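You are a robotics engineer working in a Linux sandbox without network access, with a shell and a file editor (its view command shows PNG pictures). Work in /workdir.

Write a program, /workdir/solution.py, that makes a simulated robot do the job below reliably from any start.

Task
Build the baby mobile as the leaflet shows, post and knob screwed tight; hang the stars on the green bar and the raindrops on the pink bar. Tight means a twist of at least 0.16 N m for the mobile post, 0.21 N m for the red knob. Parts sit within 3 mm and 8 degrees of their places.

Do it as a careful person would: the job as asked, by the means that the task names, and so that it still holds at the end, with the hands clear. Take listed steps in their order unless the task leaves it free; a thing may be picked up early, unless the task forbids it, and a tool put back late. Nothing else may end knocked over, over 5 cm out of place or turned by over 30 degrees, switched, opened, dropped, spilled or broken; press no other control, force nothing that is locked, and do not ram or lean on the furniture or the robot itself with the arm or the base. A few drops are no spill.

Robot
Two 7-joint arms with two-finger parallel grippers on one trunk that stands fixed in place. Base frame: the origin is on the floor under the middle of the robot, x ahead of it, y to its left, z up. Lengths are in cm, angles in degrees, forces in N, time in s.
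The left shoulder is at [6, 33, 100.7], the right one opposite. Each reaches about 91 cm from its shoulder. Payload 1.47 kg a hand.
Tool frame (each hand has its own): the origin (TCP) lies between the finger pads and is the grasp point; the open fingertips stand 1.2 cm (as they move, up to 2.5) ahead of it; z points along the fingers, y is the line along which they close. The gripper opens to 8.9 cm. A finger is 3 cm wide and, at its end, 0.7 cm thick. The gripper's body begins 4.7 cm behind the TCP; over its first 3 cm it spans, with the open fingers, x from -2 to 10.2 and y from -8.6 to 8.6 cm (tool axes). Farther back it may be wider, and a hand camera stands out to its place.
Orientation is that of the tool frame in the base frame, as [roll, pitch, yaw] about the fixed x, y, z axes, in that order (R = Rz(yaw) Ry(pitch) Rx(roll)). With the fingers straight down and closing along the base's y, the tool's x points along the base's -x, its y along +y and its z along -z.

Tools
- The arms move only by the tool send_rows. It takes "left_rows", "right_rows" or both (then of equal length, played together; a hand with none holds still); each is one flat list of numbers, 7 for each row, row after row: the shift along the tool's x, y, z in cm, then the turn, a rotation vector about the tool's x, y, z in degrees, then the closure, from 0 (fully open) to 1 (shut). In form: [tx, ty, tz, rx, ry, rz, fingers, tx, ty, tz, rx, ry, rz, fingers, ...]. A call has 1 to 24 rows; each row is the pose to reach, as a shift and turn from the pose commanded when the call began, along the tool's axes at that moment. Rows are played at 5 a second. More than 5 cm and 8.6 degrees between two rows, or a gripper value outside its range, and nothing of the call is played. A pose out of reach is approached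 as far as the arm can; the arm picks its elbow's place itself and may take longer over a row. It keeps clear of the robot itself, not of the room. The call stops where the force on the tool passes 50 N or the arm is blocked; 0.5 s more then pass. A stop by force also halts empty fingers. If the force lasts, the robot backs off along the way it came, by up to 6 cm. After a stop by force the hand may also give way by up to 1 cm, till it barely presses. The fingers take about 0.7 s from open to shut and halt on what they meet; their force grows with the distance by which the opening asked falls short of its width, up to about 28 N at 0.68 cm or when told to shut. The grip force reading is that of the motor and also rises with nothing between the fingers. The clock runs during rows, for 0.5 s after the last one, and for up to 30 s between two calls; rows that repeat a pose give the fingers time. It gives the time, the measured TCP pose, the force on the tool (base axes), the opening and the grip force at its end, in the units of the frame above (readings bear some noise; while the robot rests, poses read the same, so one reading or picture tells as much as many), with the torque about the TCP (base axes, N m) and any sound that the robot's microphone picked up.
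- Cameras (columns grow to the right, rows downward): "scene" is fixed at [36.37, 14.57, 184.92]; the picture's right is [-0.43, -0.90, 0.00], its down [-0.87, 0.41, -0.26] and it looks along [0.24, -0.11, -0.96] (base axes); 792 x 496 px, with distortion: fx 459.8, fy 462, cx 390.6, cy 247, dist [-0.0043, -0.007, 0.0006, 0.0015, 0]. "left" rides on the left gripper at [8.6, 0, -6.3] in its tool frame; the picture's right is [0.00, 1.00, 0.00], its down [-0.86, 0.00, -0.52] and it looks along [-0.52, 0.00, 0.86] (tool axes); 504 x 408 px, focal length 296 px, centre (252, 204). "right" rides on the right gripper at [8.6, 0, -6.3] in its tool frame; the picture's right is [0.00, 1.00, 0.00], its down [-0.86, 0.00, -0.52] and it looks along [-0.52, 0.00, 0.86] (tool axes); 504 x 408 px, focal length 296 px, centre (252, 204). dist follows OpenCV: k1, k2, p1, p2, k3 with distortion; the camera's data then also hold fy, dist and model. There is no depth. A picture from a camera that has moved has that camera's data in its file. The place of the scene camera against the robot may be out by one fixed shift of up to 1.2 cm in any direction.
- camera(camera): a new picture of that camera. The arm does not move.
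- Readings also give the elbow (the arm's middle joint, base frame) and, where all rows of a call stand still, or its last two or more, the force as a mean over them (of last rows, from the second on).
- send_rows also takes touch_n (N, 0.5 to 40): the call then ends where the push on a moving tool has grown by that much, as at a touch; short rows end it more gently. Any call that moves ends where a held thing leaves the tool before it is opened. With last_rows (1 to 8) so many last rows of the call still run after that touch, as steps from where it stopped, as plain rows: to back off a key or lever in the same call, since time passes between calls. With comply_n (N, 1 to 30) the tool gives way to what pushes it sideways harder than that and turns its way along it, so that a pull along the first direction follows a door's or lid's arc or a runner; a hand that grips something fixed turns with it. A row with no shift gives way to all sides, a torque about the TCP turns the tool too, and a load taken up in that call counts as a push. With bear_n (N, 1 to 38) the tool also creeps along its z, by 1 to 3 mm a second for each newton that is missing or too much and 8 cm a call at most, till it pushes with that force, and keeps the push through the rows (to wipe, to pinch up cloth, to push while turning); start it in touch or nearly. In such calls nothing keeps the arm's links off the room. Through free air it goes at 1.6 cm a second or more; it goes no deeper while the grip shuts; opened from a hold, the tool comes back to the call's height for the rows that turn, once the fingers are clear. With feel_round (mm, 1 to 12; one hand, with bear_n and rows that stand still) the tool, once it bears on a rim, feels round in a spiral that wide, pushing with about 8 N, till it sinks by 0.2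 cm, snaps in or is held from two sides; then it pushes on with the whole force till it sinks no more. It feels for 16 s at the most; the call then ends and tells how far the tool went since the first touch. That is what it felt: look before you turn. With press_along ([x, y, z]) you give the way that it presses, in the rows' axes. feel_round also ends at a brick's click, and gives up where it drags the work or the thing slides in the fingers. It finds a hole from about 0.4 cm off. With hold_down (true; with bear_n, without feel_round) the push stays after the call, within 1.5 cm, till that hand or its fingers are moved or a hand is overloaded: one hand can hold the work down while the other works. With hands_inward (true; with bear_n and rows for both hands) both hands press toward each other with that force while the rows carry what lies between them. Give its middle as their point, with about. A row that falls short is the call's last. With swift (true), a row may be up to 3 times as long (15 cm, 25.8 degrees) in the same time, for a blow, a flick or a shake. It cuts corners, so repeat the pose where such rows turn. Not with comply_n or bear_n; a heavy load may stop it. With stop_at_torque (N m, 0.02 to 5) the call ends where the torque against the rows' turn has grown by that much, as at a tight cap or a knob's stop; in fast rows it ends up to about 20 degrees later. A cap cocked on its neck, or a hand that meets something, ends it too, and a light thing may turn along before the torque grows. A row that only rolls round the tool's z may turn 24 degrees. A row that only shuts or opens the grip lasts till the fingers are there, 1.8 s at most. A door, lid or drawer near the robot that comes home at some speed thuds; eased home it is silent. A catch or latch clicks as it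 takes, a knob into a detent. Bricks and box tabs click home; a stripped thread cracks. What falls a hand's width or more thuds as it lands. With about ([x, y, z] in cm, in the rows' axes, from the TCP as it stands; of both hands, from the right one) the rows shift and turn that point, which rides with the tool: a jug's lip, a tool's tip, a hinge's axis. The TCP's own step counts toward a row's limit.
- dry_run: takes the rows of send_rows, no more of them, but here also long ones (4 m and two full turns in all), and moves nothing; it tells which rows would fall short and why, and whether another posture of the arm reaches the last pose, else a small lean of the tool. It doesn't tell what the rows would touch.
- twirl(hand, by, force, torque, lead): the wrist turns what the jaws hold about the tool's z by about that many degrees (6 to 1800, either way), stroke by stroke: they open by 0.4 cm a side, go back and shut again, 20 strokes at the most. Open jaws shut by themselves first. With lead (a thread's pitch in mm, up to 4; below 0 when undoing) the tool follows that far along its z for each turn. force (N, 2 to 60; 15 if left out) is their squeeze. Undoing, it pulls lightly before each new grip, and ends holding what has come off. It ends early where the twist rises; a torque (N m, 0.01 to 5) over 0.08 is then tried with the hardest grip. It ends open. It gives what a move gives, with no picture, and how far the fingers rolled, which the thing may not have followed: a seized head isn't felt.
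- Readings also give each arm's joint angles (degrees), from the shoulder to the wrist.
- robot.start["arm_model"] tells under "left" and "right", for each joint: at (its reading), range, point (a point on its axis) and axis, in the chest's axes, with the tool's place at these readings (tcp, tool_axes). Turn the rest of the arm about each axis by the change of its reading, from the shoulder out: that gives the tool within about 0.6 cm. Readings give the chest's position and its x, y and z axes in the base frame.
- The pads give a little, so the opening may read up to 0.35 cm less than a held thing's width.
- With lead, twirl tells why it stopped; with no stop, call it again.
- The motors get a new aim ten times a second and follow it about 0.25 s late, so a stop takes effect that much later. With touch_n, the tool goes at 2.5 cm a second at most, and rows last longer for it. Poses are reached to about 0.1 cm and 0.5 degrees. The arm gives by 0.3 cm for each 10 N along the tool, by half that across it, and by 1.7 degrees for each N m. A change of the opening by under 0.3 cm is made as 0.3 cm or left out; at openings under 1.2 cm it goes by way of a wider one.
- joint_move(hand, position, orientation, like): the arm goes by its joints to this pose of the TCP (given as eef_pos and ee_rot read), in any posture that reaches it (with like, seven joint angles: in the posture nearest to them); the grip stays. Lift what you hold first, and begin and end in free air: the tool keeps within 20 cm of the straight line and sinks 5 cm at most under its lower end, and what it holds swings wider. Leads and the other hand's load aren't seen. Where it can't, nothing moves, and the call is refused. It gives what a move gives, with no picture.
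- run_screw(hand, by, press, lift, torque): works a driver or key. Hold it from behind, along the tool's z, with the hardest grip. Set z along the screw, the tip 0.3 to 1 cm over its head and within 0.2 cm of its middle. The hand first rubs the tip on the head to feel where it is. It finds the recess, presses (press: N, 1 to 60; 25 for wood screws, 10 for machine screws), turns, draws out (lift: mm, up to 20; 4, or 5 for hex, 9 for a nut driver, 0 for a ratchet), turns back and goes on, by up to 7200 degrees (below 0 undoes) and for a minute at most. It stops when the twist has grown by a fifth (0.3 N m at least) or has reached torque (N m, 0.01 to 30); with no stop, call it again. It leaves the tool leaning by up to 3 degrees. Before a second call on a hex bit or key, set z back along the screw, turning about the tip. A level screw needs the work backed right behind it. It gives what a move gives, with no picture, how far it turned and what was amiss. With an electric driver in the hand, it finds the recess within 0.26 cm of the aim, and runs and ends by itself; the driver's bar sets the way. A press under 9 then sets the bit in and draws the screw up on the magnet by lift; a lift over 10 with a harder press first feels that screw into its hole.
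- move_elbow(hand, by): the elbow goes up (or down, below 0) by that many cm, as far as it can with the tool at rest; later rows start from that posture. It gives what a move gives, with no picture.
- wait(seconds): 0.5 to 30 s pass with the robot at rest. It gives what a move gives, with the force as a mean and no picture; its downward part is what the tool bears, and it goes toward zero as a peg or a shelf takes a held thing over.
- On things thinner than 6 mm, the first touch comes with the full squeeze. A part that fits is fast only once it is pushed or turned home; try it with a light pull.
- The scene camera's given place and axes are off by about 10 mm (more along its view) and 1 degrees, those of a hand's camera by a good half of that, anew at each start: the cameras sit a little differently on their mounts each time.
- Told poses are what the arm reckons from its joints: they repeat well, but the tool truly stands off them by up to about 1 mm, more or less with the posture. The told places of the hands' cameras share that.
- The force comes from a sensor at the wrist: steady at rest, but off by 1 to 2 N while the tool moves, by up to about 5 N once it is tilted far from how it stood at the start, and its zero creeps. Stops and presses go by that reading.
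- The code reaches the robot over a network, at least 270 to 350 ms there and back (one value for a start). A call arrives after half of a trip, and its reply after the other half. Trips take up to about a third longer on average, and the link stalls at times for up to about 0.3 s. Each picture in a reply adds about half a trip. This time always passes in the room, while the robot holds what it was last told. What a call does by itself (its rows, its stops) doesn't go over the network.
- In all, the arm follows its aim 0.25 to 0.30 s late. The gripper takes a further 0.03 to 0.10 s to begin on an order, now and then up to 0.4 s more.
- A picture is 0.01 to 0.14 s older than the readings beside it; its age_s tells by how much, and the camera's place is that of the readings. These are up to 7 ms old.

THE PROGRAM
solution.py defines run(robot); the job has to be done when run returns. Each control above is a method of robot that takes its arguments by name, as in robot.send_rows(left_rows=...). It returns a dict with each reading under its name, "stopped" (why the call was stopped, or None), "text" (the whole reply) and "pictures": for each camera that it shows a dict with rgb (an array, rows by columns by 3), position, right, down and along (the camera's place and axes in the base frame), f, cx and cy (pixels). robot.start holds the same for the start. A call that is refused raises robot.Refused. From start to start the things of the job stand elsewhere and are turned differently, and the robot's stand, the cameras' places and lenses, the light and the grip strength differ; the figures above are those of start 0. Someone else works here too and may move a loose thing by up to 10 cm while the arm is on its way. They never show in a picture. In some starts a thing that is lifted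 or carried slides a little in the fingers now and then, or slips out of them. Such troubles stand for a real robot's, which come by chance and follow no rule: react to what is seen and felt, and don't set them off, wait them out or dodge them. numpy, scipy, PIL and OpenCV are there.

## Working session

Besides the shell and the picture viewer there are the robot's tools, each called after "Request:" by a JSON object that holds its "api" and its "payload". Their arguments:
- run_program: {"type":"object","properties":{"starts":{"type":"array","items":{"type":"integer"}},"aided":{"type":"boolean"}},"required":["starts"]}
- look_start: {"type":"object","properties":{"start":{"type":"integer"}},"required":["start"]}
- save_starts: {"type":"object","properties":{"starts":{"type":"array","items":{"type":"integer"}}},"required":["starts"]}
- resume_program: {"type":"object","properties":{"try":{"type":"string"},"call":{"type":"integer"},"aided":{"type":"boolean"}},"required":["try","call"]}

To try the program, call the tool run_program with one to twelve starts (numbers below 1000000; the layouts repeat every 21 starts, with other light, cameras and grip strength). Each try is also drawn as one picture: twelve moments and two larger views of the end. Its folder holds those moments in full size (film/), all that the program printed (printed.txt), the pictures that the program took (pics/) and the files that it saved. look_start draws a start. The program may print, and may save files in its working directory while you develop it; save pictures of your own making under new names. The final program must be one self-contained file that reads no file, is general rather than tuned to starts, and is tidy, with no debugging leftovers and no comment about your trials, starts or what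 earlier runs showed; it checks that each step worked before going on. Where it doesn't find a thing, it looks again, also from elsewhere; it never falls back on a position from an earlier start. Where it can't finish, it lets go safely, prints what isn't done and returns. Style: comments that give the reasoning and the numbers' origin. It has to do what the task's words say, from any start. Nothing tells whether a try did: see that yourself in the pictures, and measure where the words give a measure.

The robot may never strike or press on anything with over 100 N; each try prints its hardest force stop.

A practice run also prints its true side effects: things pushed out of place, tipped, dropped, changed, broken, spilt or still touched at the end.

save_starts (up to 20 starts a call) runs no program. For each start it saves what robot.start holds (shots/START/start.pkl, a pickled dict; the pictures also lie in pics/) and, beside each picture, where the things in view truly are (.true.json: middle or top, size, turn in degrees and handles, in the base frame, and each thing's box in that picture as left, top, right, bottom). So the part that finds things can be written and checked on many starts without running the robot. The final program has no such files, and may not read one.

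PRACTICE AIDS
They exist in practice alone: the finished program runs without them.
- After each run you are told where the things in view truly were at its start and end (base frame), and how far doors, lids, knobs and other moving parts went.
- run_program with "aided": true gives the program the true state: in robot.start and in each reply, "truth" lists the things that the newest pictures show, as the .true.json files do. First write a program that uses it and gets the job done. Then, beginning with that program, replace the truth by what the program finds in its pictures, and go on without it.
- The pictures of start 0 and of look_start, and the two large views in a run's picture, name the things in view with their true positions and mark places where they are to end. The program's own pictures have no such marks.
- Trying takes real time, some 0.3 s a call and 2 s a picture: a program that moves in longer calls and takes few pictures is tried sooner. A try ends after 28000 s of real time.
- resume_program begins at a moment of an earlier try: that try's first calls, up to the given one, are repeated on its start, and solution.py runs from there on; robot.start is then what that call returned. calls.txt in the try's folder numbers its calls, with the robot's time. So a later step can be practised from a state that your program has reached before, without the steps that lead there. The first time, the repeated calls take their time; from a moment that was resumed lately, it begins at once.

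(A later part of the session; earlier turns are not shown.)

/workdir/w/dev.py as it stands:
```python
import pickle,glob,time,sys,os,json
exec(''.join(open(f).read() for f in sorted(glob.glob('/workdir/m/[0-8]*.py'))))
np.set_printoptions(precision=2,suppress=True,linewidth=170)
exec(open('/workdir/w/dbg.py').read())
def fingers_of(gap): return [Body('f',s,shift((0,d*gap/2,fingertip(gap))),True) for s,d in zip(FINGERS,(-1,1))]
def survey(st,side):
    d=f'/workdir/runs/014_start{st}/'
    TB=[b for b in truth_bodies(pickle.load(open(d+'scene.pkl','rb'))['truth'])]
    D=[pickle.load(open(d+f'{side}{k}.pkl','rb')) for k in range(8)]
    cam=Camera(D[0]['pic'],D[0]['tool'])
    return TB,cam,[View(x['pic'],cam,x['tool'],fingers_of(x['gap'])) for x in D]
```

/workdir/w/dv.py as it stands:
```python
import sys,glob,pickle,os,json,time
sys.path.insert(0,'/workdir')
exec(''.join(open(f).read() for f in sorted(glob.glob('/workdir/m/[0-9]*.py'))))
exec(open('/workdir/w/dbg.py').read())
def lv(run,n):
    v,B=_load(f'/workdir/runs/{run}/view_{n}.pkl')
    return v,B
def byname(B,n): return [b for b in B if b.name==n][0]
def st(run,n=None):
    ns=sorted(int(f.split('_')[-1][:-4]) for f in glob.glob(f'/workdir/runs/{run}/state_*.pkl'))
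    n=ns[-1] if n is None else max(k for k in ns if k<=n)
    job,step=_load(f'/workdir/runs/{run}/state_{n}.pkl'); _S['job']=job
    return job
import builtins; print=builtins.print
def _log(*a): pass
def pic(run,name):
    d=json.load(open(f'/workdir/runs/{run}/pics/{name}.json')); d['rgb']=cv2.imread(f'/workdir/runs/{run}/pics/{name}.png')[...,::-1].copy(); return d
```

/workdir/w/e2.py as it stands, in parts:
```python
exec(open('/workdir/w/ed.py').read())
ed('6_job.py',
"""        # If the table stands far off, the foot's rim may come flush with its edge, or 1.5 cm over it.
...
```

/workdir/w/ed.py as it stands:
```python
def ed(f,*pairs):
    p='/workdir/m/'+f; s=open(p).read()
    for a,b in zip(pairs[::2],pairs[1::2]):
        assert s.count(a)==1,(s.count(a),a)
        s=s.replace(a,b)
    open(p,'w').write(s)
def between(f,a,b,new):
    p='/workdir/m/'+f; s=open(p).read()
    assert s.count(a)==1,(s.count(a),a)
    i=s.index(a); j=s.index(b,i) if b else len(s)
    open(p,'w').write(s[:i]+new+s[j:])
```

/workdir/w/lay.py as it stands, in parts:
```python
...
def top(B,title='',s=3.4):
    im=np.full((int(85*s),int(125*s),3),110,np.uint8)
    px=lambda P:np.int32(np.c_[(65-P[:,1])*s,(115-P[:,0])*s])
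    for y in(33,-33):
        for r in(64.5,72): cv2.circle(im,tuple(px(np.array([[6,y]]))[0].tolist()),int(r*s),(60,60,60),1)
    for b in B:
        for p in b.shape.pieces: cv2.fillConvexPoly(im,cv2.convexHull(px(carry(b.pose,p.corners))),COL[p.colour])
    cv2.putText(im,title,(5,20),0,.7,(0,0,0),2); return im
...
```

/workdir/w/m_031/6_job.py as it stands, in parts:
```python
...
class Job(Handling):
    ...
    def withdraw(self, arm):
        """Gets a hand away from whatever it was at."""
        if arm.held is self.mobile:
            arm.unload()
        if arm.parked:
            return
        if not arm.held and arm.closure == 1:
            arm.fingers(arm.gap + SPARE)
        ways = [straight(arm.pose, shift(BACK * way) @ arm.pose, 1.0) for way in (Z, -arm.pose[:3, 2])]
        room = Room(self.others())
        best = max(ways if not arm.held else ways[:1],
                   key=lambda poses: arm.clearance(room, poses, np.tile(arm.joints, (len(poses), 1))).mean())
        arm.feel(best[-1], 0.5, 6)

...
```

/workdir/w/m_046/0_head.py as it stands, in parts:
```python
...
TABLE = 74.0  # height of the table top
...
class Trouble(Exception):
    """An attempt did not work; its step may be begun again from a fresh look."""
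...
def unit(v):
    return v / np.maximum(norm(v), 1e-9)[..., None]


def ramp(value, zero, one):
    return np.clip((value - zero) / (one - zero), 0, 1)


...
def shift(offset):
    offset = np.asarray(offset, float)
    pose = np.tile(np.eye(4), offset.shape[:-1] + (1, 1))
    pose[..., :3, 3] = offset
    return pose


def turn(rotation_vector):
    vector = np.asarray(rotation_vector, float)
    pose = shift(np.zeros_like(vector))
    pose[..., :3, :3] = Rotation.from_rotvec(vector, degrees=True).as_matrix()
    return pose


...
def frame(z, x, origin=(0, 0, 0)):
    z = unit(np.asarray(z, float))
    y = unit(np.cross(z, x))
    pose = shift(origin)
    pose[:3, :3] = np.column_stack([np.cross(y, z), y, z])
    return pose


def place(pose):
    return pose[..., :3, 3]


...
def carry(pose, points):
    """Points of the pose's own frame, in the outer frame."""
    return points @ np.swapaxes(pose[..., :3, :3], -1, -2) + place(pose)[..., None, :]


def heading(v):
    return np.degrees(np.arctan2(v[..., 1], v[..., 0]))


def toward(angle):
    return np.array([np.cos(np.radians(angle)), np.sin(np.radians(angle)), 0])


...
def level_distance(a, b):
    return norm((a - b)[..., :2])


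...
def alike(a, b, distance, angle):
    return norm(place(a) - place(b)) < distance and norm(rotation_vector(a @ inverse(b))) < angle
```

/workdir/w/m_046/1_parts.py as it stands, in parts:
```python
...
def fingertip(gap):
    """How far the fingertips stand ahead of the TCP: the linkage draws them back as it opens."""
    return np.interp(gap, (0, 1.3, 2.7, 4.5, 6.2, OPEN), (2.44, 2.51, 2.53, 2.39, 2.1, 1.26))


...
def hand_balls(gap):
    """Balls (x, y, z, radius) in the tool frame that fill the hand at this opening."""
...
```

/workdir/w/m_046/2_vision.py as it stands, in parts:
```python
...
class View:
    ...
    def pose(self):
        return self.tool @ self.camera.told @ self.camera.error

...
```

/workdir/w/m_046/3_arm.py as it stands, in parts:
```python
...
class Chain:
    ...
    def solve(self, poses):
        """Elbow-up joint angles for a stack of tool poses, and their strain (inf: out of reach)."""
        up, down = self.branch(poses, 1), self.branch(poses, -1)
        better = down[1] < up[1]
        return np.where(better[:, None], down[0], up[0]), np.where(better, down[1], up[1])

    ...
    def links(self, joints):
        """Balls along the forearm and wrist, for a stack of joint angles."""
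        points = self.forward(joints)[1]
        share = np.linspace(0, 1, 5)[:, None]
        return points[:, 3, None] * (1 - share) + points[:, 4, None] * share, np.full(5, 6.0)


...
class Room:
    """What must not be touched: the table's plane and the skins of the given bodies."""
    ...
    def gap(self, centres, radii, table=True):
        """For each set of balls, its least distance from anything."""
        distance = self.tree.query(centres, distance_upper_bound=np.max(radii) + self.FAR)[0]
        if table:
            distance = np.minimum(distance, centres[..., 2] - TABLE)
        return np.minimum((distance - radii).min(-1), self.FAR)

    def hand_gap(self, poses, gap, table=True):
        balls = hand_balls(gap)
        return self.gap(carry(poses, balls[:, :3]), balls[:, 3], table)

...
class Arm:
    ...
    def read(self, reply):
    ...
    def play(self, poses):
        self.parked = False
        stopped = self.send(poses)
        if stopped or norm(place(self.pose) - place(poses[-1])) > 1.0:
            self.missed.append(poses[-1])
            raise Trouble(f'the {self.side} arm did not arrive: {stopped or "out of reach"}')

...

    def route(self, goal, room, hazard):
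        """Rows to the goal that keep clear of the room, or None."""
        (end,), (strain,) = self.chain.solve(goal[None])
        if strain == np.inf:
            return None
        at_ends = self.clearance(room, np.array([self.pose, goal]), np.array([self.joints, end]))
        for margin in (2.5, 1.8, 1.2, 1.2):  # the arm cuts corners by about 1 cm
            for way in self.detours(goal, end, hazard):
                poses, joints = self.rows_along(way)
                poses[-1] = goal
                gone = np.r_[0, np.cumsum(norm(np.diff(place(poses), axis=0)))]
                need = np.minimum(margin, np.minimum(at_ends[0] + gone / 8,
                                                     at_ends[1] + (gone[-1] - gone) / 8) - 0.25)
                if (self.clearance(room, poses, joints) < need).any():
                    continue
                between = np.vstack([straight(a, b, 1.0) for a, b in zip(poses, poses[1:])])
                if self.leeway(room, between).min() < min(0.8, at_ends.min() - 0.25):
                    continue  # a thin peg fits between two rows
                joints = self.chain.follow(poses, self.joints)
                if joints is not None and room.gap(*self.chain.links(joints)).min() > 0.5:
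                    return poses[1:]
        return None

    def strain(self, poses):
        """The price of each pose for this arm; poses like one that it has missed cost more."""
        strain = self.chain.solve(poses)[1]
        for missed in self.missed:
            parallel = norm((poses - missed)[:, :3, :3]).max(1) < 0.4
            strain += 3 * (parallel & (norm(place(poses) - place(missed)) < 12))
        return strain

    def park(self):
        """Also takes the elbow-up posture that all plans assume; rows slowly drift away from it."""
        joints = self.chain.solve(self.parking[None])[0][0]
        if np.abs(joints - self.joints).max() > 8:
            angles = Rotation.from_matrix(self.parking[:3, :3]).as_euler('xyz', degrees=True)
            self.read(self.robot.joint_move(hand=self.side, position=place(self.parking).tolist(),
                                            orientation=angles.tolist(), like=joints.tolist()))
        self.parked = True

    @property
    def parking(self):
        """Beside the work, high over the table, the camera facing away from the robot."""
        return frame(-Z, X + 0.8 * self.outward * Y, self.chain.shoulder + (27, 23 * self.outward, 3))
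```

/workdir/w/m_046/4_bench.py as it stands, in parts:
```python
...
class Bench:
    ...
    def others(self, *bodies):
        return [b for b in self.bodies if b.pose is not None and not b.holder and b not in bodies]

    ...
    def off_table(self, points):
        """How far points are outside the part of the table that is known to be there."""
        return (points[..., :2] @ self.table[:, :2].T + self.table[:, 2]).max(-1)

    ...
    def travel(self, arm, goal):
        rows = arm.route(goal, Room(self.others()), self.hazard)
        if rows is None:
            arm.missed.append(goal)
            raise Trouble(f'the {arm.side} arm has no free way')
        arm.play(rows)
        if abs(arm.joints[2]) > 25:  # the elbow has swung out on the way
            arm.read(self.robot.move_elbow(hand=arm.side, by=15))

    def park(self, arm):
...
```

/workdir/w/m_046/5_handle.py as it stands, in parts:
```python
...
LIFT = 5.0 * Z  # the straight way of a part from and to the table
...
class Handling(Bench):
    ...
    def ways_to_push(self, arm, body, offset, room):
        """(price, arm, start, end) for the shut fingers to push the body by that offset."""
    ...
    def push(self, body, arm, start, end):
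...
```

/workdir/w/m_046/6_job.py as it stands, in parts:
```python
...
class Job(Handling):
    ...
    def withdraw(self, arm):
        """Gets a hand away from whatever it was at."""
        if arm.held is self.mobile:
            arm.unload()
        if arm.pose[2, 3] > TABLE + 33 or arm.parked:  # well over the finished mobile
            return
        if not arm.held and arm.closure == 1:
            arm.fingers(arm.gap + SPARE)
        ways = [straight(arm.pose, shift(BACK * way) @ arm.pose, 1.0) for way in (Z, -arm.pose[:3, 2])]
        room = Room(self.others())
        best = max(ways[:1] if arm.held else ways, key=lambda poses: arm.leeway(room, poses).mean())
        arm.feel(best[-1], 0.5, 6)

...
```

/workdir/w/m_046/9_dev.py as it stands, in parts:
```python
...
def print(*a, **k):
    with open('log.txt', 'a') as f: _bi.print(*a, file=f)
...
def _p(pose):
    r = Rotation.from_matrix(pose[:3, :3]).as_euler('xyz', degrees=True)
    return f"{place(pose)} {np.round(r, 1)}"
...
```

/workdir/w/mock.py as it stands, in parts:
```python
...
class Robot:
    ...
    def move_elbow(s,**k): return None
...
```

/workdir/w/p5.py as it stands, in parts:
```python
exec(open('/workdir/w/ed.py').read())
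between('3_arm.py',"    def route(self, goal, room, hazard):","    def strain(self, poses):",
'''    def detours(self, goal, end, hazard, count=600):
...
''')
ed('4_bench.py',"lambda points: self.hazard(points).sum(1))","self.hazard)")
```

```bash
cd /workdir; cat > w/e1.py <<'E'
exec(open('/workdir/w/ed.py').read())
ed('3_arm.py','''    def route(self, goal, room, hazard):
        """Rows to the goal that keep clear of the room, or None."""
        (end,), (strain,) = self.chain.solve(goal[None])
        if strain == np.inf:
            return None
''','''    def route(self, goal, room, hazard):
        """Rows to the goal that keep clear of the room, or None.

        Where the upper arm passes the vertical, its roll takes over from the shoulder's. Past 90
        degrees the arm would end in its mirror posture, so such a way is the last choice.
        """
        last_choice = None
        for rows, joints in itertools.islice(self.free_ways(goal, room, hazard), 8):
            if abs(joints[2]) < 75:
                return rows
            last_choice = rows
        return last_choice

    def free_ways(self, goal, room, hazard):
        """Yields rows to the goal and the joint angles that they end in; wide berths come first."""
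        (end,), (strain,) = self.chain.solve(goal[None])
        if strain == np.inf:
            return
''','''                    return poses[1:]
        return None
''','''                    yield poses[1:], joints[-1]
''','''    def park(self):
        """Also takes the elbow-up posture that all plans assume; rows slowly drift away from it."""
        joints = self.chain.solve(self.parking[None])[0][0]
        if np.abs(joints - self.joints).max() > 8:
            angles = Rotation.from_matrix(self.parking[:3, :3]).as_euler('xyz', degrees=True)
            self.read(self.robot.joint_move(hand=self.side, position=place(self.parking).tolist(),
                                            orientation=angles.tolist(), like=joints.tolist()))
        self.parked = True
''','''    def unwind(self, pose):
        """Takes, at this pose, the elbow-up posture that all plans assume; rows drift away from it."""
        joints = self.chain.solve(pose[None])[0][0]
        if np.abs(joints - self.joints).max() > 8:
            angles = Rotation.from_matrix(pose[:3, :3]).as_euler('xyz', degrees=True)
            self.read(self.robot.joint_move(hand=self.side, position=place(pose).tolist(),
                                            orientation=angles.tolist(), like=joints.tolist()))

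    def park(self):
        self.unwind(self.parking)
        self.parked = True
''')
ed('6_job.py','''        if arm.pose[2, 3] > TABLE + 33 or arm.parked:  # well over the finished mobile
            return
''','''        if arm.parked:
            return
        if arm.pose[2, 3] > TABLE + 33:  # well over the finished mobile
            if abs(arm.joints[2]) > 60:  # its posture may be what keeps it from moving on
                arm.unwind(shift(8 * Z) @ arm.parking)
            return
''')
E
python w/e1.py; ./mk.sh; echo '{"views":1,"resume":["/workdir/runs/046_start162/state_509.pkl"]}' > w/cfg.json
```

```text
2514 solution.py
```

Request:
{"api": "resume_program", "payload": {"try": "046_start162", "call": 509}}

```text
start 162: the program ran to its end; ended at 1337 s after 24 calls; force stops 0; side effects: none; picture: runs/047_start162/film.png
truly, at the start (base frame, cm): mobile foot middle [68.9, 4.7, 75.9], turned -166.0 degrees; mobile drum middle [85.0, -1.2, 75.5], turned -41.0 degrees; green cross bar middle [53.6, 30.7, 74.8], turned -81.0 degrees; pink cross bar middle [77.1, 16.7, 74.8], turned 0.0 degrees; wooden star middle [58.9, -10.1, 74.8], turned -90.0 degrees; wooden star middle [80.3, -25.4, 74.8], turned -108.0 degrees; wooden raindrop middle [55.5, -18.5, 74.8], turned -75.0 degrees; wooden raindrop middle [71.4, -13.7, 74.8], turned -71.0 degrees; mobile post middle [78.9, 30.9, 75.6], turned 46.0 degrees; red knob middle [50.3, 4.6, 75.4], turned 79.0 degrees
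truly, at the end (base frame, cm): mobile foot middle [61.5, 6.2, 75.9], turned -168.0 degrees; mobile drum middle [61.5, 6.2, 94.9], turned -133.0 degrees; green cross bar middle [61.5, 6.2, 97.2], turned 2.0 degrees; pink cross bar middle [61.5, 6.2, 97.2], turned -88.0 degrees; wooden star middle [58.9, -10.1, 74.8], turned -90.0 degrees; wooden star middle [80.3, -25.4, 74.8], turned -108.0 degrees; wooden raindrop middle [55.5, -18.5, 74.8], turned -75.0 degrees; wooden raindrop middle [71.4, -13.7, 74.8], turned -71.0 degrees; mobile post middle [61.5, 6.2, 87.8], turned -178.0 degrees; red knob middle [67.4, 46.0, 75.4], turned -1.0 degrees
```

```bash
cd /workdir; cut -c1-260 runs/047_start162/log.txt | head -60; tail -26 runs/047_start162/calls.txt | tr '\n' ';'
```

```text
resumed /workdir/runs/046_start162/state_509.pkl 0.03236067977499464
Done: looking round.
Done: finding the parts.
Done: placing the foot.
Done: making room.
Done: screwing the post tight.
Done: stacking the drum.
Done: stacking the green bar.
Done: stacking the pink bar.
[509 1005s] === STEP 8 screw knob 0.21
[509 1005s] find foot
[509 1005s]   no route [ 33.   56.  103.7] [180.    0.   38.7]
[509 1005s]    slow route 14
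[509 1005s] TROUBLE the left arm has no free way < travel < park < find < locate_both < screw
Trying again: the left arm has no free way.
[509 1005s] withdraw left
[510 1022s]    TEXT send_rows ['left hand out of reach, approached as far as the arm can: row 7 (row 7: joint 1 at its end (1 is at the shoulder); short by 0.5 cm and 0.0 degrees)']
[510 1022s] withdraw right
[510 1022s] === STEP 8 screw knob 0.21
[510 1022s] find foot
[510 1022s]   no route [ 33.   56.  103.7] [180.    0.   38.7]
[510 1022s]    slow route 12
[510 1022s] TROUBLE the left arm has no free way < travel < park < find < locate_both < screw
Trying again: the left arm has no free way.
[510 1022s] withdraw left
[511 1036s]    TEXT send_rows ['left hand out of reach, approached as far as the arm can: row 4 (row 4: joint 1 at its end (1 is at the shoulder); short by 0.4 cm and 0.0 degrees)']
[511 1036s] withdraw right
[511 1036s] === STEP 8 screw knob 0.21
[511 1036s] find foot
[511 1036s]   no route [ 33.   56.  103.7] [180.    0.   38.7]
[511 1036s]    slow route 13
[511 1036s] TROUBLE the left arm has no free way < travel < park < find < locate_both < screw
Trying again: the left arm has no free way.
[511 1036s] withdraw left
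[512 1050s]    TEXT send_rows ['left hand out of reach, approached as far as the arm can: row 3 (row 3: joint 1 at its end (1 is at the shoulder); short by 0.4 cm and 0.0 degrees)']
[512 1050s] withdraw right
[512 1050s] === STEP 8 screw knob 0.21
[512 1050s] find foot
[512 1050s]   no route [ 33.   56.  103.7] [180.    0.   38.7]
[512 1050s]    slow route 13
[512 1050s] TROUBLE the left arm has no free way < travel < park < find < locate_both < screw
Trying again: the left arm has no free way.
[512 1050s] withdraw left
[513 1065s]    TEXT send_rows ['left hand out of reach, approached as far as the arm can: row 3 (row 3: joint 1 at its end (1 is at the shoulder); short by 0.4 cm and 0.0 degrees)']
[513 1065s] withdraw right
[513 1065s] === STEP 8 screw knob 0.21
[513 1065s] find foot
[513 1065s]   no route [ 33.   56.  103.7] [180.    0.   38.7]
[513 1065s]    slow route 13
[513 1065s] TROUBLE the left arm has no free way < travel < park < find < locate_both < screw
Trying again: the left arm has no free way.
[513 1065s] withdraw left
[514 1080s]    TEXT send_rows ['left hand out of reach, approached as far as the arm can: row 3 (row 3: joint 1 at its end (1 is at the shoulder); short by 0.5 cm and 0.0 degrees)']
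[514 1080s] withdraw right
[514 1080s] === STEP 8 screw knob 0.21
[514 1080s] find foot
[514 1080s]   no route [ 33.   56.  103.7] [180.    0.   38.7]
[514 1080s]    slow route 13
[514 1080s] TROUBLE the left arm has no free way < travel < park < find < locate_both < screw
Trying again: the left arm has no free way.
508 1001.9 s send_rows;509 1005.1 s send_rows;510 1021.6 s send_rows;511 1035.5 s send_rows;512 1050.0 s send_rows;513 1064.7 s send_rows;514 1079.5 s send_rows;515 1094.0 s send_rows;516 1106.6 s send_rows;517 1118.2 s send_rows;518 1131.9 s send_rows;519 1144.1 s send_rows;520 1158.9 s send_rows;521 1173.7 s send_rows;522 1190.7 s send_rows;523 1204.5 s send_rows;524 1218.6 s send_rows;525 1234.0 s send_rows;526 1249.3 s send_rows;527 1263.3 s send_rows;528 1276.2 s send_rows;529 1290.2 s send_rows;530 1302.6 s send_rows;531 1317.8 s send_rows;532 1334.9 s joint_move;533 1336.5 s send_rows;
```

```bash
cd /workdir; cat > w/e1.py <<'E'
exec(open('/workdir/w/ed.py').read())
ed('3_arm.py','''    def unwind(self, pose):
''','''    def raise_elbow(self):
        """Brings the elbow back up if it has swung out on the way."""
        if abs(self.joints[2]) > 25:
            self.read(self.robot.move_elbow(hand=self.side, by=15))

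    def unwind(self, pose):
''')
ed('4_bench.py','''        if abs(arm.joints[2]) > 25:  # the elbow has swung out on the way
            arm.read(self.robot.move_elbow(hand=arm.side, by=15))
''','''        arm.raise_elbow()
''')
ed('6_job.py','''        if arm.parked:
            return
        if arm.pose''','''        if arm.parked:
            return
        arm.raise_elbow()
        if arm.pose''')
E
python w/e1.py; ./mk.sh; echo '{"views":1,"until":8,"resume":["/workdir/runs/046_start162/state_509.pkl"]}' > w/cfg.json
```

```text
2519 solution.py
```

Request:
{"api": "resume_program", "payload": {"try": "046_start162", "call": 509}}

```text
start 162: the program ran to its end; ended at 1237 s after 30 calls; force stops 0; side effects: none; picture: runs/048_start162/film.png
truly, at the start (base frame, cm): mobile foot middle [68.9, 4.7, 75.9], turned -166.0 degrees; mobile drum middle [85.0, -1.2, 75.5], turned -41.0 degrees; green cross bar middle [53.6, 30.7, 74.8], turned -81.0 degrees; pink cross bar middle [77.1, 16.7, 74.8], turned 0.0 degrees; wooden star middle [58.9, -10.1, 74.8], turned -90.0 degrees; wooden star middle [80.3, -25.4, 74.8], turned -108.0 degrees; wooden raindrop middle [55.5, -18.5, 74.8], turned -75.0 degrees; wooden raindrop middle [71.4, -13.7, 74.8], turned -71.0 degrees; mobile post middle [78.9, 30.9, 75.6], turned 46.0 degrees; red knob middle [50.3, 4.6, 75.4], turned 79.0 degrees
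truly, at the end (base frame, cm): mobile foot middle [61.5, 6.2, 75.9], turned -168.0 degrees; mobile drum middle [61.5, 6.2, 94.9], turned -133.0 degrees; green cross bar middle [61.5, 6.2, 97.2], turned 2.0 degrees; pink cross bar middle [61.5, 6.2, 97.2], turned -88.0 degrees; wooden star middle [58.9, -10.1, 74.8], turned -90.0 degrees; wooden star middle [80.3, -25.4, 74.8], turned -108.0 degrees; wooden raindrop middle [55.5, -18.5, 74.8], turned -75.0 degrees; wooden raindrop middle [71.4, -13.7, 74.8], turned -71.0 degrees; mobile post middle [61.5, 6.2, 87.8], turned -178.0 degrees; red knob middle [67.4, 46.0, 75.4], turned -1.0 degrees
```

```bash
cd /workdir; cut -c1-260 runs/048_start162/log.txt | grep -v "^Done" | head -90; sed -n 509,535p runs/048_start162/calls.txt | tr '\n' ';'
```

```text
resumed /workdir/runs/046_start162/state_509.pkl 0.03236067977499464
[509 1005s] === STEP 8 screw knob 0.21
[509 1005s] find foot
[509 1005s]   no route [ 33.   56.  103.7] [180.    0.   38.7]
[509 1005s]    slow route 11
[509 1005s] TROUBLE the left arm has no free way < travel < park < find < locate_both < screw
Trying again: the left arm has no free way.
[509 1005s] withdraw left
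[511 1019s]    TEXT send_rows ['left hand out of reach, approached as far as the arm can: row 7 (row 7: joint 1 at its end (1 is at the shoulder); short by 0.5 cm and 0.0 degrees)']
[511 1019s] withdraw right
[511 1019s] === STEP 8 screw knob 0.21
[511 1019s] find foot
[511 1019s]   no route [ 33.   56.  103.7] [180.    0.   38.7]
[511 1019s]    slow route 11
[511 1019s] TROUBLE the left arm has no free way < travel < park < find < locate_both < screw
Trying again: the left arm has no free way.
[511 1019s] withdraw left
[513 1033s]    TEXT send_rows ['left hand out of reach, approached as far as the arm can: row 4 (row 4: joint 1 at its end (1 is at the shoulder); short by 0.4 cm and 0.0 degrees)']
[513 1033s] withdraw right
[513 1033s] === STEP 8 screw knob 0.21
[513 1033s] find foot
[513 1033s]   no route [ 33.   56.  103.7] [180.    0.   38.7]
[513 1033s]    slow route 13
[513 1033s] TROUBLE the left arm has no free way < travel < park < find < locate_both < screw
Trying again: the left arm has no free way.
[513 1033s] withdraw left
[515 1049s]    TEXT send_rows ['left hand out of reach, approached as far as the arm can: row 3 (row 3: joint 1 at its end (1 is at the shoulder); short by 0.5 cm and 0.0 degrees)']
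[515 1049s] withdraw right
[515 1049s] === STEP 8 screw knob 0.21
[515 1049s] find foot
[515 1049s]   no route [ 33.   56.  103.7] [180.    0.   38.7]
[515 1049s]    slow route 15
[515 1049s] TROUBLE the left arm has no free way < travel < park < find < locate_both < screw
Trying again: the left arm has no free way.
[515 1049s] withdraw left
[517 1067s]    TEXT send_rows ['left hand out of reach, approached as far as the arm can: row 3 (row 3: joint 1 at its end (1 is at the shoulder); short by 0.3 cm and 0.0 degrees)']
[517 1067s] withdraw right
[517 1067s] === STEP 8 screw knob 0.21
[517 1067s] find foot
[517 1067s]   no route [ 33.   56.  103.7] [180.    0.   38.7]
[517 1067s]    slow route 12
[517 1067s] TROUBLE the left arm has no free way < travel < park < find < locate_both < screw
Trying again: the left arm has no free way.
[517 1067s] withdraw left
[519 1082s]    TEXT send_rows ['left hand out of reach, approached as far as the arm can: row 3 (row 3: joint 1 at its end (1 is at the shoulder); short by 0.5 cm and 0.0 degrees)']
[519 1082s] withdraw right
[519 1082s] === STEP 8 screw knob 0.21
[519 1082s] find foot
[519 1082s]   no route [ 33.   56.  103.7] [180.    0.   38.7]
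[519 1082s]    slow route 13
[519 1082s] TROUBLE the left arm has no free way < travel < park < find < locate_both < screw
Trying again: the left arm has no free way.
[519 1082s] withdraw left
[521 1097s]    TEXT send_rows ['left hand out of reach, approached as far as the arm can: row 3 (row 3: joint 1 at its end (1 is at the shoulder); short by 0.5 cm and 0.0 degrees)']
[521 1097s] withdraw right
[521 1097s] === STEP 8 screw knob 0.21
[521 1097s] find foot
[521 1097s]   no route [ 33.   56.  103.7] [180.    0.   38.7]
[521 1097s]    slow route 11
[521 1097s] TROUBLE the left arm has no free way < travel < park < find < locate_both < screw
Trying again: the left arm has no free way.
[521 1097s] withdraw left
[523 1111s]    TEXT send_rows ['left hand out of reach, approached as far as the arm can: row 3 (row 3: joint 1 at its end (1 is at the shoulder); short by 0.5 cm and 0.0 degrees)']
[523 1111s] withdraw right
[523 1111s] === STEP 8 screw knob 0.21
[523 1111s] find foot
[523 1111s]   no route [ 33.   56.  103.7] [180.    0.   38.7]
[523 1111s]    slow route 13
[523 1111s] TROUBLE the left arm has no free way < travel < park < find < locate_both < screw
Trying again: the left arm has no free way.
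[523 1111s] withdraw left
[525 1127s]    TEXT send_rows ['left hand out of reach, approached as far as the arm can: row 3 (row 3: joint 1 at its end (1 is at the shoulder); short by 0.4 cm and 0.0 degrees)']
[525 1127s] withdraw right
[525 1127s] === STEP 8 screw knob 0.21
[525 1127s] find foot
[525 1127s]   no route [ 33.   56.  103.7] [180.    0.   38.7]
[525 1127s]    slow route 13
[525 1127s] TROUBLE the left arm has no free way < travel < park < find < locate_both < screw
Trying again: the left arm has no free way.
[525 1127s] withdraw left
[527 1143s]    TEXT send_rows ['left hand out of reach, approached as far as the arm can: row 3 (row 3: joint 1 at its end (1 is at the shoulder); short by 0.4 cm and 0.0 degrees)']
[527 1143s] withdraw right
[527 1143s] === STEP 8 screw knob 0.21
[527 1143s] find foot
[527 1143s]   no route [ 33.   56.  103.7] [180.    0.   38.7]
[527 1143s]    slow route 11
[527 1143s] TROUBLE the left arm has no free way < travel < park < find < locate_both < screw
Trying again: the left arm has no free way.
[527 1143s] withdraw left
[529 1157s]    TEXT send_rows ['left hand out of reach, approached as far as the arm can: row 3 (row 3: joint 1 at its end (1 is at the shoulder); short by 0.4 cm and 0.0 degrees)']
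509 1005.1 s send_rows;510 1016.9 s move_elbow;511 1019.3 s send_rows;512 1031.4 s move_elbow;513 1033.0 s send_rows;514 1047.9 s move_elbow;515 1049.4 s send_rows;516 1065.5 s move_elbow;517 1066.9 s send_rows;518 1080.1 s move_elbow;519 1081.6 s send_rows;520 1095.7 s move_elbow;521 1097.1 s send_rows;522 1109.7 s move_elbow;523 1111.2 s send_rows;524 1125.2 s move_elbow;525 1126.7 s send_rows;526 1141.5 s move_elbow;527 1143.0 s send_rows;528 1155.5 s move_elbow;529 1157.0 s send_rows;530 1170.7 s move_elbow;531 1172.3 s send_rows;532 1187.8 s move_elbow;533 1189.3 s send_rows;534 1203.7 s move_elbow;535 1205.0 s send_rows;
```

```bash
cd /workdir; cp w/m_046/3_arm.py w/m_046/4_bench.py w/m_046/6_job.py m/; cat > w/e1.py <<'E'
exec(open('/workdir/w/ed.py').read())
ed('3_arm.py','''                if joints is not None and room.gap(*self.chain.links(joints)).min() > 0.5:
                    return poses[1:]
        return None
''','''                if (joints is not None and room.gap(*self.chain.links(joints)).min() > 0.5
                        and not self.mirrored(goal, joints[-1], 12)):
                    return poses[1:]
        return None

    def mirrored(self, pose, joints, margin=0):
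        """Whether the upper arm has rolled past 90 degrees, as it may where it passes the vertical.

        In that posture the shoulder soon meets its stop. Only parking undoes it.
        """
        return abs(joints[2]) > 90 - margin and not alike(pose, self.parking, 1, 5)

    def raise_elbow(self):
        """Brings the elbow back up if it has swung out."""
        if abs(self.joints[2]) > 25:
            self.read(self.robot.move_elbow(hand=self.side, by=15))
''')
ed('4_bench.py','''        rows = arm.route(goal, Room(self.others()), self.hazard)
        if rows is None:
            arm.missed.append(goal)
            raise Trouble(f'the {arm.side} arm has no free way')
        arm.play(rows)
        if abs(arm.joints[2]) > 25:  # the elbow has swung out on the way
            arm.read(self.robot.move_elbow(hand=arm.side, by=15))
''','''        arm.raise_elbow()
        start, rows = arm.pose, arm.route(goal, Room(self.others()), self.hazard)
        if rows is not None:
            arm.play(rows)
            if not arm.mirrored(goal, arm.joints):
                return arm.raise_elbow()
            arm.play([*rows[::-1], start])
        arm.missed.append(goal)
        raise Trouble(f'the {arm.side} arm has no free way')
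''')
E
python w/e1.py; ./mk.sh; diff -r m w/m_046 | wc -l; sed -n 1,200p runs/046_start165/log.txt | grep -vE "believe|slow" | cut -c1-220 | sed -n 1,60p; cat w/lay.py | head -60
```

```text
2510 solution.py
38
[0 0s] === STEP 0 survey 
Done: looking round.
[52 111s] === STEP 1 find_rest 
Done: finding the parts.
[52 111s] === STEP 2 place_foot 
[52 111s] slide_foot 
[52 111s] take left foot 
[69 173s]   grip left True 0.75/0.8 27.9 [63.76  2.23 79.13] [179.9   0.  -30.6] F [0.6 0.3 0.1]
Done: placing the foot.
[77 185s] === STEP 3 make_room 
Done: making room.
[77 185s] === STEP 4 screw post 0.16
[77 185s] start_thread post
[77 185s] move_aside post 
[77 185s] take left post 
[90 225s]   grip left True 2.49/2.5 27.9 [84.43 14.16 78.  ] [149.4   9.5 108.1] F [ 0.   0.5 -0.5]
[93 229s] set_down left 
[94 232s]    SOUND ['heard: thud']
[94 232s] TROUBLE the post slipped out of the fingers < send < play < travel < go < set_down < move_aside < fetch < start_thread < screw
Trying again: the post slipped out of the fingers.
[94 232s] withdraw left
[96 236s] withdraw right
[96 236s] === STEP 4 screw post 0.16
[96 236s] find post
[105 256s] start_thread post
[105 256s] move_aside post 
[105 256s] TROUBLE the post is out of reach < free < free < move_aside < fetch < start_thread < screw
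Trying again: the post is out of reach.
[105 256s] withdraw left
[106 278s] withdraw right
[106 278s] === STEP 4 screw post 0.16
[106 278s] find foot
[115 296s] find post
[124 314s] start_thread post
[124 314s] move_aside post 
[124 314s] TROUBLE the post is out of reach < free < free < move_aside < fetch < start_thread < screw
Trying again: the post is out of reach.
[124 314s] withdraw left
[125 336s] withdraw right
[125 336s] === STEP 4 screw post 0.16
[125 336s] start_thread post
[125 336s] move_aside post 
[125 336s] TROUBLE the post is out of reach < free < free < move_aside < fetch < start_thread < screw
Trying again: the post is out of reach.
[125 336s] withdraw left
[125 336s] withdraw right
[125 336s] === STEP 4 screw post 0.16
[125 336s] start_thread post
[125 336s] move_aside post 
[125 336s] TROUBLE the post is out of reach < free < free < move_aside < fetch < start_thread < screw
Trying again: the post is out of reach.
[125 336s] withdraw left
[125 336s] withdraw right
[125 336s] === STEP 4 screw post 0.16
[125 336s] find foot
[134 381s] find post
[143 401s] start_thread post
[143 401s] move_aside post 
[143 401s] TROUBLE the post is out of reach < free < free < move_aside < fetch < start_thread < screw
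Trying again: the post is out of reach.
exec(open('/workdir/w/dev.py').read())
import json
COL=dict(wood=(90,160,220),white=(255,255,255),shade=(255,255,255),green=(60,180,60),pink=(200,150,255),red=(30,30,220),yellow=(0,220,255),blue=(230,140,50),paper=(190,200,200),steel=(80,80,80),hole=(0,0,0),mask=(150,160,160))
def top(B,title='',s=3.4):
    im=np.full((int(85*s),int(125*s),3),110,np.uint8)
    px=lambda P:np.int32(np.c_[(65-P[:,1])*s,(115-P[:,0])*s])
    for y in(33,-33):
        for r in(64.5,72): cv2.circle(im,tuple(px(np.array([[6,y]]))[0].tolist()),int(r*s),(60,60,60),1)
    for b in B:
        for p in b.shape.pieces: cv2.fillConvexPoly(im,cv2.convexHull(px(carry(b.pose,p.corners))),COL[p.colour])
    cv2.putText(im,title,(5,20),0,.7,(0,0,0),2); return im
def layout(st): return truth_bodies(json.load(open(f'/workdir/shots/{st}/pics/000_scene.true.json'))['things'])
if __name__=='__main__' and 'lay' in sys.argv[0]:
    sheet([top(layout(s),str(s)) for s in range(21)],4,'w/a.jpg')
```

```bash
cd /workdir; cat > w/t1.py <<'E'
exec(open('/workdir/w/dv.py').read())
src=open('/workdir/w/lay.py').read().split('\n',1)[1].split('def layout')[0]; exec(src)
job=st('046_start165',125)
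cv2.imwrite('/workdir/w/a.png',top(job.others(),'165',5))
p=job.post; print(_p(p.pose),p.middle,[level_distance(carry(p.pose,np.outer((0,8,17,22.8),Z)),a.chain.shoulder) for a in job.arms], job.off_table(p.middle))
E
OMP_NUM_THREADS=1 python w/t1.py
```

```text
[90.23 26.54 76.29] [-179.7   86.4   96.1] [91.38 15.22 75.59] [array([84.48, 86.26, 89.07, 91.3 ]), array([103.16,  99.48,  95.96,  94.08])] -27.909244083195105
```

View /workdir/w/a.png

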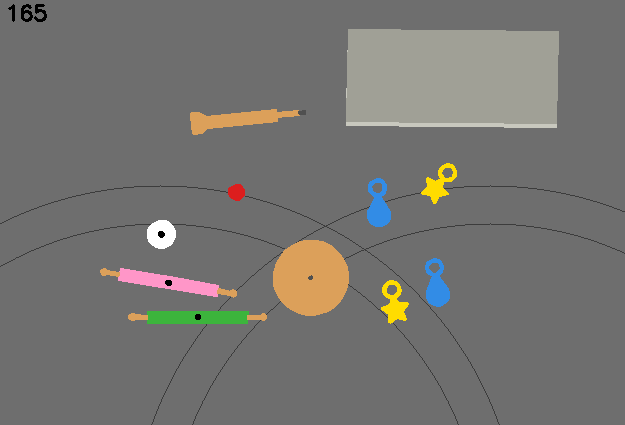

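```bash
cd /workdir; cat > w/e1.py <<'E'
exec(open('/workdir/w/ed.py').read())
between('5_handle.py','    def ways_to_push(','    def push(','''    def ways_to_push(self, arm, body, offset, room):
        """(price, arm, start, end) for the shut fingers to push the body by that offset."""
        own, tips, way, skin = Room([body]), hand_balls(0), unit(offset), carry(body.pose, body.shape.skin)
        out, across = unit((body.middle - arm.chain.shoulder) * (X + Y)), np.cross(Z, way)
        breadth, top = np.ptp(skin @ across), skin[:, 2].max() - TABLE
        leans = [toward(heading(out) + aside) * np.tan(np.radians(tilt))
                 for tilt in (20, 32, 43, 52) for aside in (0, -45, 45)]
        # Where along the part, and how high: raised tips reach over a part that is farther off.
        spots = [(share, 0.4) for share in ((0, -0.3, 0.3) if breadth > 12 else (0,))]
        spots += [(share, 0.65 * top) for share in ((-0.45, 0.45) if breadth > 12 else (0,))]
        for (share, height), lean, roll in itertools.product(spots, [0, *leans], range(0, 360, 90)):
            tool = frame(lean - Z, way) @ turn(roll * Z)
            level = TABLE + height - (carry(tool, tips[:, :3])[:, 2] - tips[:, 3]).min()
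            aim = (body.middle + share * breadth * across - fingertip(0) * tool[:3, 2]) * (X + Y) + level * Z
            poses = shift(aim - np.outer(np.arange(body.shape.radius + 6, 0, -0.4), way)) @ tool
            free = np.minimum.accumulate(own.hand_gap(poses, 0, False)) > 0.8
            if free[0] and not free[-1]:
                start = poses[free.sum() - 1]
                path = shift([LIFT, *np.linspace(0 * way, offset + way, 5)]) @ start
                # Fingers that slant back over the part tend to wedge on top of it.
                price = (arm.strain(path).max() + 2 * abs(share) + height
                         + 3 * ramp(np.sum(lean * way), -0.35, -0.9))
                if price < np.inf and min(room.hand_gap(path, 0, False).min(),
                                          room.gap(*arm.chain.links(arm.chain.solve(path)[0])).min() - 1) > 0.5:
                    yield price, arm, start, path[-1]

''')
E
python w/e1.py; cat > w/t1.py <<'E'
exec(open('/workdir/w/dv.py').read())
job=st('046_start165',125)
p=job.post; room=Room(job.others(p))
for a in range(100,280,20):
    t=time.time()
    W=list(job.ways_to_push(job.arms[0],p,5*toward(a),room))
    print(a,len(W),round(time.time()-t,1),[(round(w[0],1),_p(w[2])) for w in sorted(W,key=lambda w:w[0])[:2]])
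E
OMP_NUM_THREADS=1 python w/t1.py
```

```text
100 0 0.5 []
120 0 0.4 []
140 0 0.9 []
160 0 0.9 []
180 0 0.9 []
200 0 0.8 []
220 0 0.9 []
240 2 1.0 [(np.float64(8.5), '[90.24 28.69 79.66] [-141.    37.6  -93.7]'), (np.float64(8.8), '[90.24 28.69 79.66] [141.  -37.6  86.3]')]
260 1 0.4 [(np.float64(5.1), '[92.05 28.57 79.71] [178.8 -43.  -10. ]')]
```

```bash
cd /workdir; cat > w/t1.py <<'E'
exec(open('/workdir/w/dv.py').read())
job=st('046_start165',125)
body=p=job.post; arm=job.arms[0]; own=Room([body]); tips=hand_balls(0)
base=carry(p.pose,np.array([[0,0,1.]]))[0]
out=unit((base-arm.chain.shoulder)*(X+Y)); way=-out
for tilt in (32,43,52,60,68):
  for height in (0.4,2.2,2.9,3.5):
    for roll in (0,90):
        tool=frame(out*np.tan(np.radians(tilt))-Z,way)@turn((roll+180)*Z)
        level=TABLE+height-(carry(tool,tips[:,:3])[:,2]-tips[:,3]).min()
        aim=(base-fingertip(0)*tool[:3,2])*(X+Y)+level*Z
        poses=shift(aim-np.outer(np.arange(10,-3,-0.1),way))@tool
        g=own.hand_gap(poses,0,False)
        ok=np.isfinite(arm.strain(poses))
        print(tilt,height,roll,'best gap in reach',round(g[ok].max(),2) if ok.any() else None,'reach',round(level_distance(place(poses[ok]@shift(2.44*Z)),arm.chain.shoulder).max(),1) if ok.any() else None, end=' | ')
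    print()
E
OMP_NUM_THREADS=1 python w/t1.py
```

```text
32 0.4 0 best gap in reach -0.03 reach 85.0 | 32 0.4 90 best gap in reach 0.33 reach 84.9 | 
32 2.2 0 best gap in reach 0.11 reach 85.1 | 32 2.2 90 best gap in reach 0.44 reach 85.1 | 
32 2.9 0 best gap in reach 0.55 reach 85.2 | 32 2.9 90 best gap in reach 0.67 reach 85.2 | 
32 3.5 0 best gap in reach 1.0 reach 85.2 | 32 3.5 90 best gap in reach 0.95 reach 85.2 | 
43 0.4 0 best gap in reach -0.07 reach 87.7 | 43 0.4 90 best gap in reach 0.44 reach 87.6 | 
43 2.2 0 best gap in reach 0.42 reach 88.0 | 43 2.2 90 best gap in reach 0.55 reach 87.9 | 
43 2.9 0 best gap in reach 0.94 reach 88.0 | 43 2.9 90 best gap in reach 0.78 reach 88.0 | 
43 3.5 0 best gap in reach 1.38 reach 88.1 | 43 3.5 90 best gap in reach 1.09 reach 88.1 | 
52 0.4 0 best gap in reach -0.64 reach 88.9 | 52 0.4 90 best gap in reach -0.71 reach 88.8 | 
52 2.2 0 best gap in reach 0.05 reach 89.3 | 52 2.2 90 best gap in reach -0.49 reach 89.2 | 
52 2.9 0 best gap in reach 0.62 reach 89.4 | 52 2.9 90 best gap in reach -0.2 reach 89.4 | 
52 3.5 0 best gap in reach 1.24 reach 89.6 | 52 3.5 90 best gap in reach 0.31 reach 89.5 | 
60 0.4 0 best gap in reach 0.18 reach 89.2 | 60 0.4 90 best gap in reach 0.59 reach 86.5 | 
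60 2.2 0 best gap in reach 0.83 reach 82.1 | 60 2.2 90 best gap in reach 1.22 reach 81.9 | 
60 2.9 0 best gap in reach 1.17 reach 81.9 | 60 2.9 90 best gap in reach None reach None | 
60 3.5 0 best gap in reach None reach None | 60 3.5 90 best gap in reach None reach None | 
68 0.4 0 best gap in reach 0.34 reach 88.8 | 68 0.4 90 best gap in reach 0.96 reach 89.3 | 
68 2.2 0 best gap in reach 1.04 reach 89.4 | 68 2.2 90 best gap in reach 1.8 reach 89.9 | 
68 2.9 0 best gap in reach 1.25 reach 89.7 | 68 2.9 90 best gap in reach 2.27 reach 90.1 | 
68 3.5 0 best gap in reach 1.49 reach 89.8 | 68 3.5 90 best gap in reach 2.71 reach 90.2 | 
```

```bash
cd /workdir; cp w/m_046/5_handle.py m/; ./mk.sh; export OMP_NUM_THREADS=1; (python w/mock.py 0 2 4 6 8 10 12 14 16 18 20 > w/mockA.txt 2>&1 &) ; (python w/mock.py 1 3 5 7 9 11 13 15 17 19 > w/mockB.txt 2>&1 &); grep -nE "TROUBLE" runs/046_start161/log.txt | cut -c1-200; awk '/STEP 5/{f=1} /STEP 6/{f=0} f' runs/046_start161/log.txt | cut -c1-230 | head -90
```

```text
2510 solution.py
53:[150 345s] TROUBLE the drum slipped out of the fingers < send < play < travel < go < set_down < move_aside < clear_away < make_room
146:[340 679s] TROUBLE the drum met nothing < lower < stack
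161:[359 722s] TROUBLE the drum met nothing < lower < stack
211:[476 956s] TROUBLE the pink bar slipped out of the fingers < send < play < travel < go < bring < stack
410:[982 1869s] TROUBLE the raindrop does not hang in its place < hang
450:[1079 2082s] TROUBLE the raindrop slipped out of the fingers < send < play < travel < go < bring < hang
475:[1155 2241s] TROUBLE the raindrop met the end of its peg < hang
491:[1182 2310s] TROUBLE the raindrop met the end of its peg < hang
[287 566s] === STEP 5 stack drum
[287 566s] find drum
[297 588s]   believe drum True sup 0.92 n 259 [78.3  -9.44 75.43] [ 0.1 -0.   0.9]  
[297 588s] take left drum 
[304 605s]   believe drum True sup 0.91 n 142 [78.24 -9.36 75.48] [-0.2 -0.1  0.9]  
[308 611s]   believe drum True sup 0.91 n 308 [78.25 -9.35 75.46] [-0.3 -0.2  1.8]  
[314 622s]   grip left True 5.62/5.6 28.1 [77.57 -7.25 76.66] [180.  -60.1 -73.3] F [ 0.7 -0.7  0. ]
[319 627s]   believe drum True sup 0.91 n 120 [-0.23 -0.01  3.06] [-123.6  -12.1  -81.5] held 
[319 627s]   in hand [-0.23 -0.01  3.06] [-123.6  -12.1  -81.5] first [-0.07  0.01  2.73] [-116.5  -13.   -83. ] 
[319 627s]   fetched left goal tool [54.38 -3.72 96.75] [179.2 -57.2  47.5] in hand [-0.23 -0.01  3.06] [-123.6  -12.1  -81.5]
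[319 627s] bring left 
[328 646s]   believe drum True sup 0.91 n 123 [-0.24 -0.01  3.06] [-123.5  -12.2  -81.6] held 
[328 646s]   in hand [-0.24 -0.01  3.06] [-123.5  -12.2  -81.6] first [-0.07  0.01  2.73] [-116.5  -13.   -83. ] 
[328 646s]   mobile [56.31 -1.82 74.  ] [0.  0.  2.4] 
[328 646s] lower left drum 
[333 659s]   send {'touch_n': 2.5} stopped in row 15 (left hand): the force on the to [ 54.68  -3.61 100.69] [179.8 -57.2  47.3] F [ 1.3 -0.4  0.7] T [0.12 0.14 0.15] h=3.93
[334 664s]   send {'bear_n': 2.5}  [54.64 -3.58 99.11] [178.8 -57.2  48. ] F [ 1.8 -1.5 -1.2] T [0.08 0.16 0.13] h=2.35
[336 668s]   send {'touch_n': 2.5} stopped in row 9 (left hand): the force on the too [54.63 -3.64 98.44] [179.2 -57.5  48. ] F [ 1.7 -1.1 -0.7] T [0.1  0.15 0.14] h=1.69
[337 674s]   send {'bear_n': 2.5}  [54.62 -3.62 96.59] [179.2 -57.3  47.6] F [ 1.5 -1.5  0.1] T [0.08 0.11 0.1 ] h=-0.17
[340 679s] TROUBLE the drum met nothing < lower < stack
Trying again: the drum met nothing.
[340 679s] withdraw left
[341 682s] withdraw right
[341 682s] === STEP 5 stack drum
[343 683s]   believe drum True sup 0.91 n 127 [-0.06 -0.05  3.09] [-123.6  -12.1  -81.4] held 
[343 683s]   in hand [-0.06 -0.05  3.09] [-123.6  -12.1  -81.4] first [-0.07  0.01  2.73] [-116.5  -13.   -83. ] 
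[343 683s]   fetched left goal tool [54.59 -3.72 96.62] [179.  -57.3  48. ] in hand [-0.06 -0.05  3.09] [-123.6  -12.1  -81.4]
[343 683s] bring left 
[349 692s]   believe drum True sup 0.92 n 131 [-0.06 -0.04  3.1 ] [-123.8  -12.3  -81.5] held 
[349 692s]   in hand [-0.06 -0.04  3.1 ] [-123.8  -12.3  -81.5] first [-0.07  0.01  2.73] [-116.5  -13.   -83. ] 
[349 692s]   mobile [56.29 -1.85 74.  ] [0. 0. 3.] 
[349 692s] lower left drum 
[355 710s]   send {'touch_n': 2.5} stopped in row 5 (left hand): the force on the too [54.6  -3.74 98.93] [179.6 -57.1  48.5] F [ 1.9 -0.4 -0.9] T [0.1  0.16 0.14] h=2.29
[356 716s]   send {'bear_n': 2.5}  [54.58 -3.77 97.22] [179.1 -57.2  48.2] F [ 2.9  0.5 -1.2] T [0.08 0.19 0.14] h=0.59
[359 722s] TROUBLE the drum met nothing < lower < stack
Trying again: the drum met nothing.
[359 722s] withdraw left
[360 725s] withdraw right
[360 725s] === STEP 5 stack drum
[360 725s] find foot
[373 754s]   believe foot True sup 0.98 n 221 [56.42 -1.82 73.92] [0.  0.1 3. ]  
[375 756s]   believe drum True sup 0.85 n 125 [-0.01 -0.04  3.14] [-123.9  -12.2  -81.2] held 
[375 756s]   in hand [-0.01 -0.04  3.14] [-123.9  -12.2  -81.2] first [-0.07  0.01  2.73] [-116.5  -13.   -83. ] 
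[375 756s]   fetched left goal tool [54.69 -3.78 96.62] [178.9 -56.9  48.8] in hand [-0.01 -0.04  3.14] [-123.9  -12.2  -81.2]
[375 756s] bring left 
[386 780s]   believe drum True sup 0.91 n 135 [ 0.   -0.04  3.13] [-124.   -12.2  -81.5] held 
[386 780s]   in hand [ 0.   -0.04  3.13] [-124.   -12.2  -81.5] first [-0.07  0.01  2.73] [-116.5  -13.   -83. ] 
[386 780s]   mobile [56.29 -1.82 74.  ] [0. 0. 3.] 
[386 780s] lower left drum 
[392 796s]   send {'touch_n': 2.5} stopped in row 4 (left hand): the force on the too [54.59 -3.8  98.94] [179.4 -56.9  48.4] F [ 2.  -0.5 -1. ] T [0.12 0.14 0.13] h=2.33
[393 802s]   send {'bear_n': 2.5}  [54.57 -3.76 97.07] [178.7 -56.7  49.1] F [ 3.8 -0.8  0.7] T [0.12 0.15 0.1 ] h=0.45
[395 806s]   send {'touch_n': 2.5} stopped in row 9 (left hand): the force on the too [54.58 -3.76 96.16] [179.2 -57.2  48.3] F [ 1.3 -0.4  0.7] T [0.16 0.11 0.16] h=-0.43
[399 810s]   misfit drum [-0.02  0.02 -0.13] [ 0.3 -1.6 -0.1] 
Done: stacking the drum.
```

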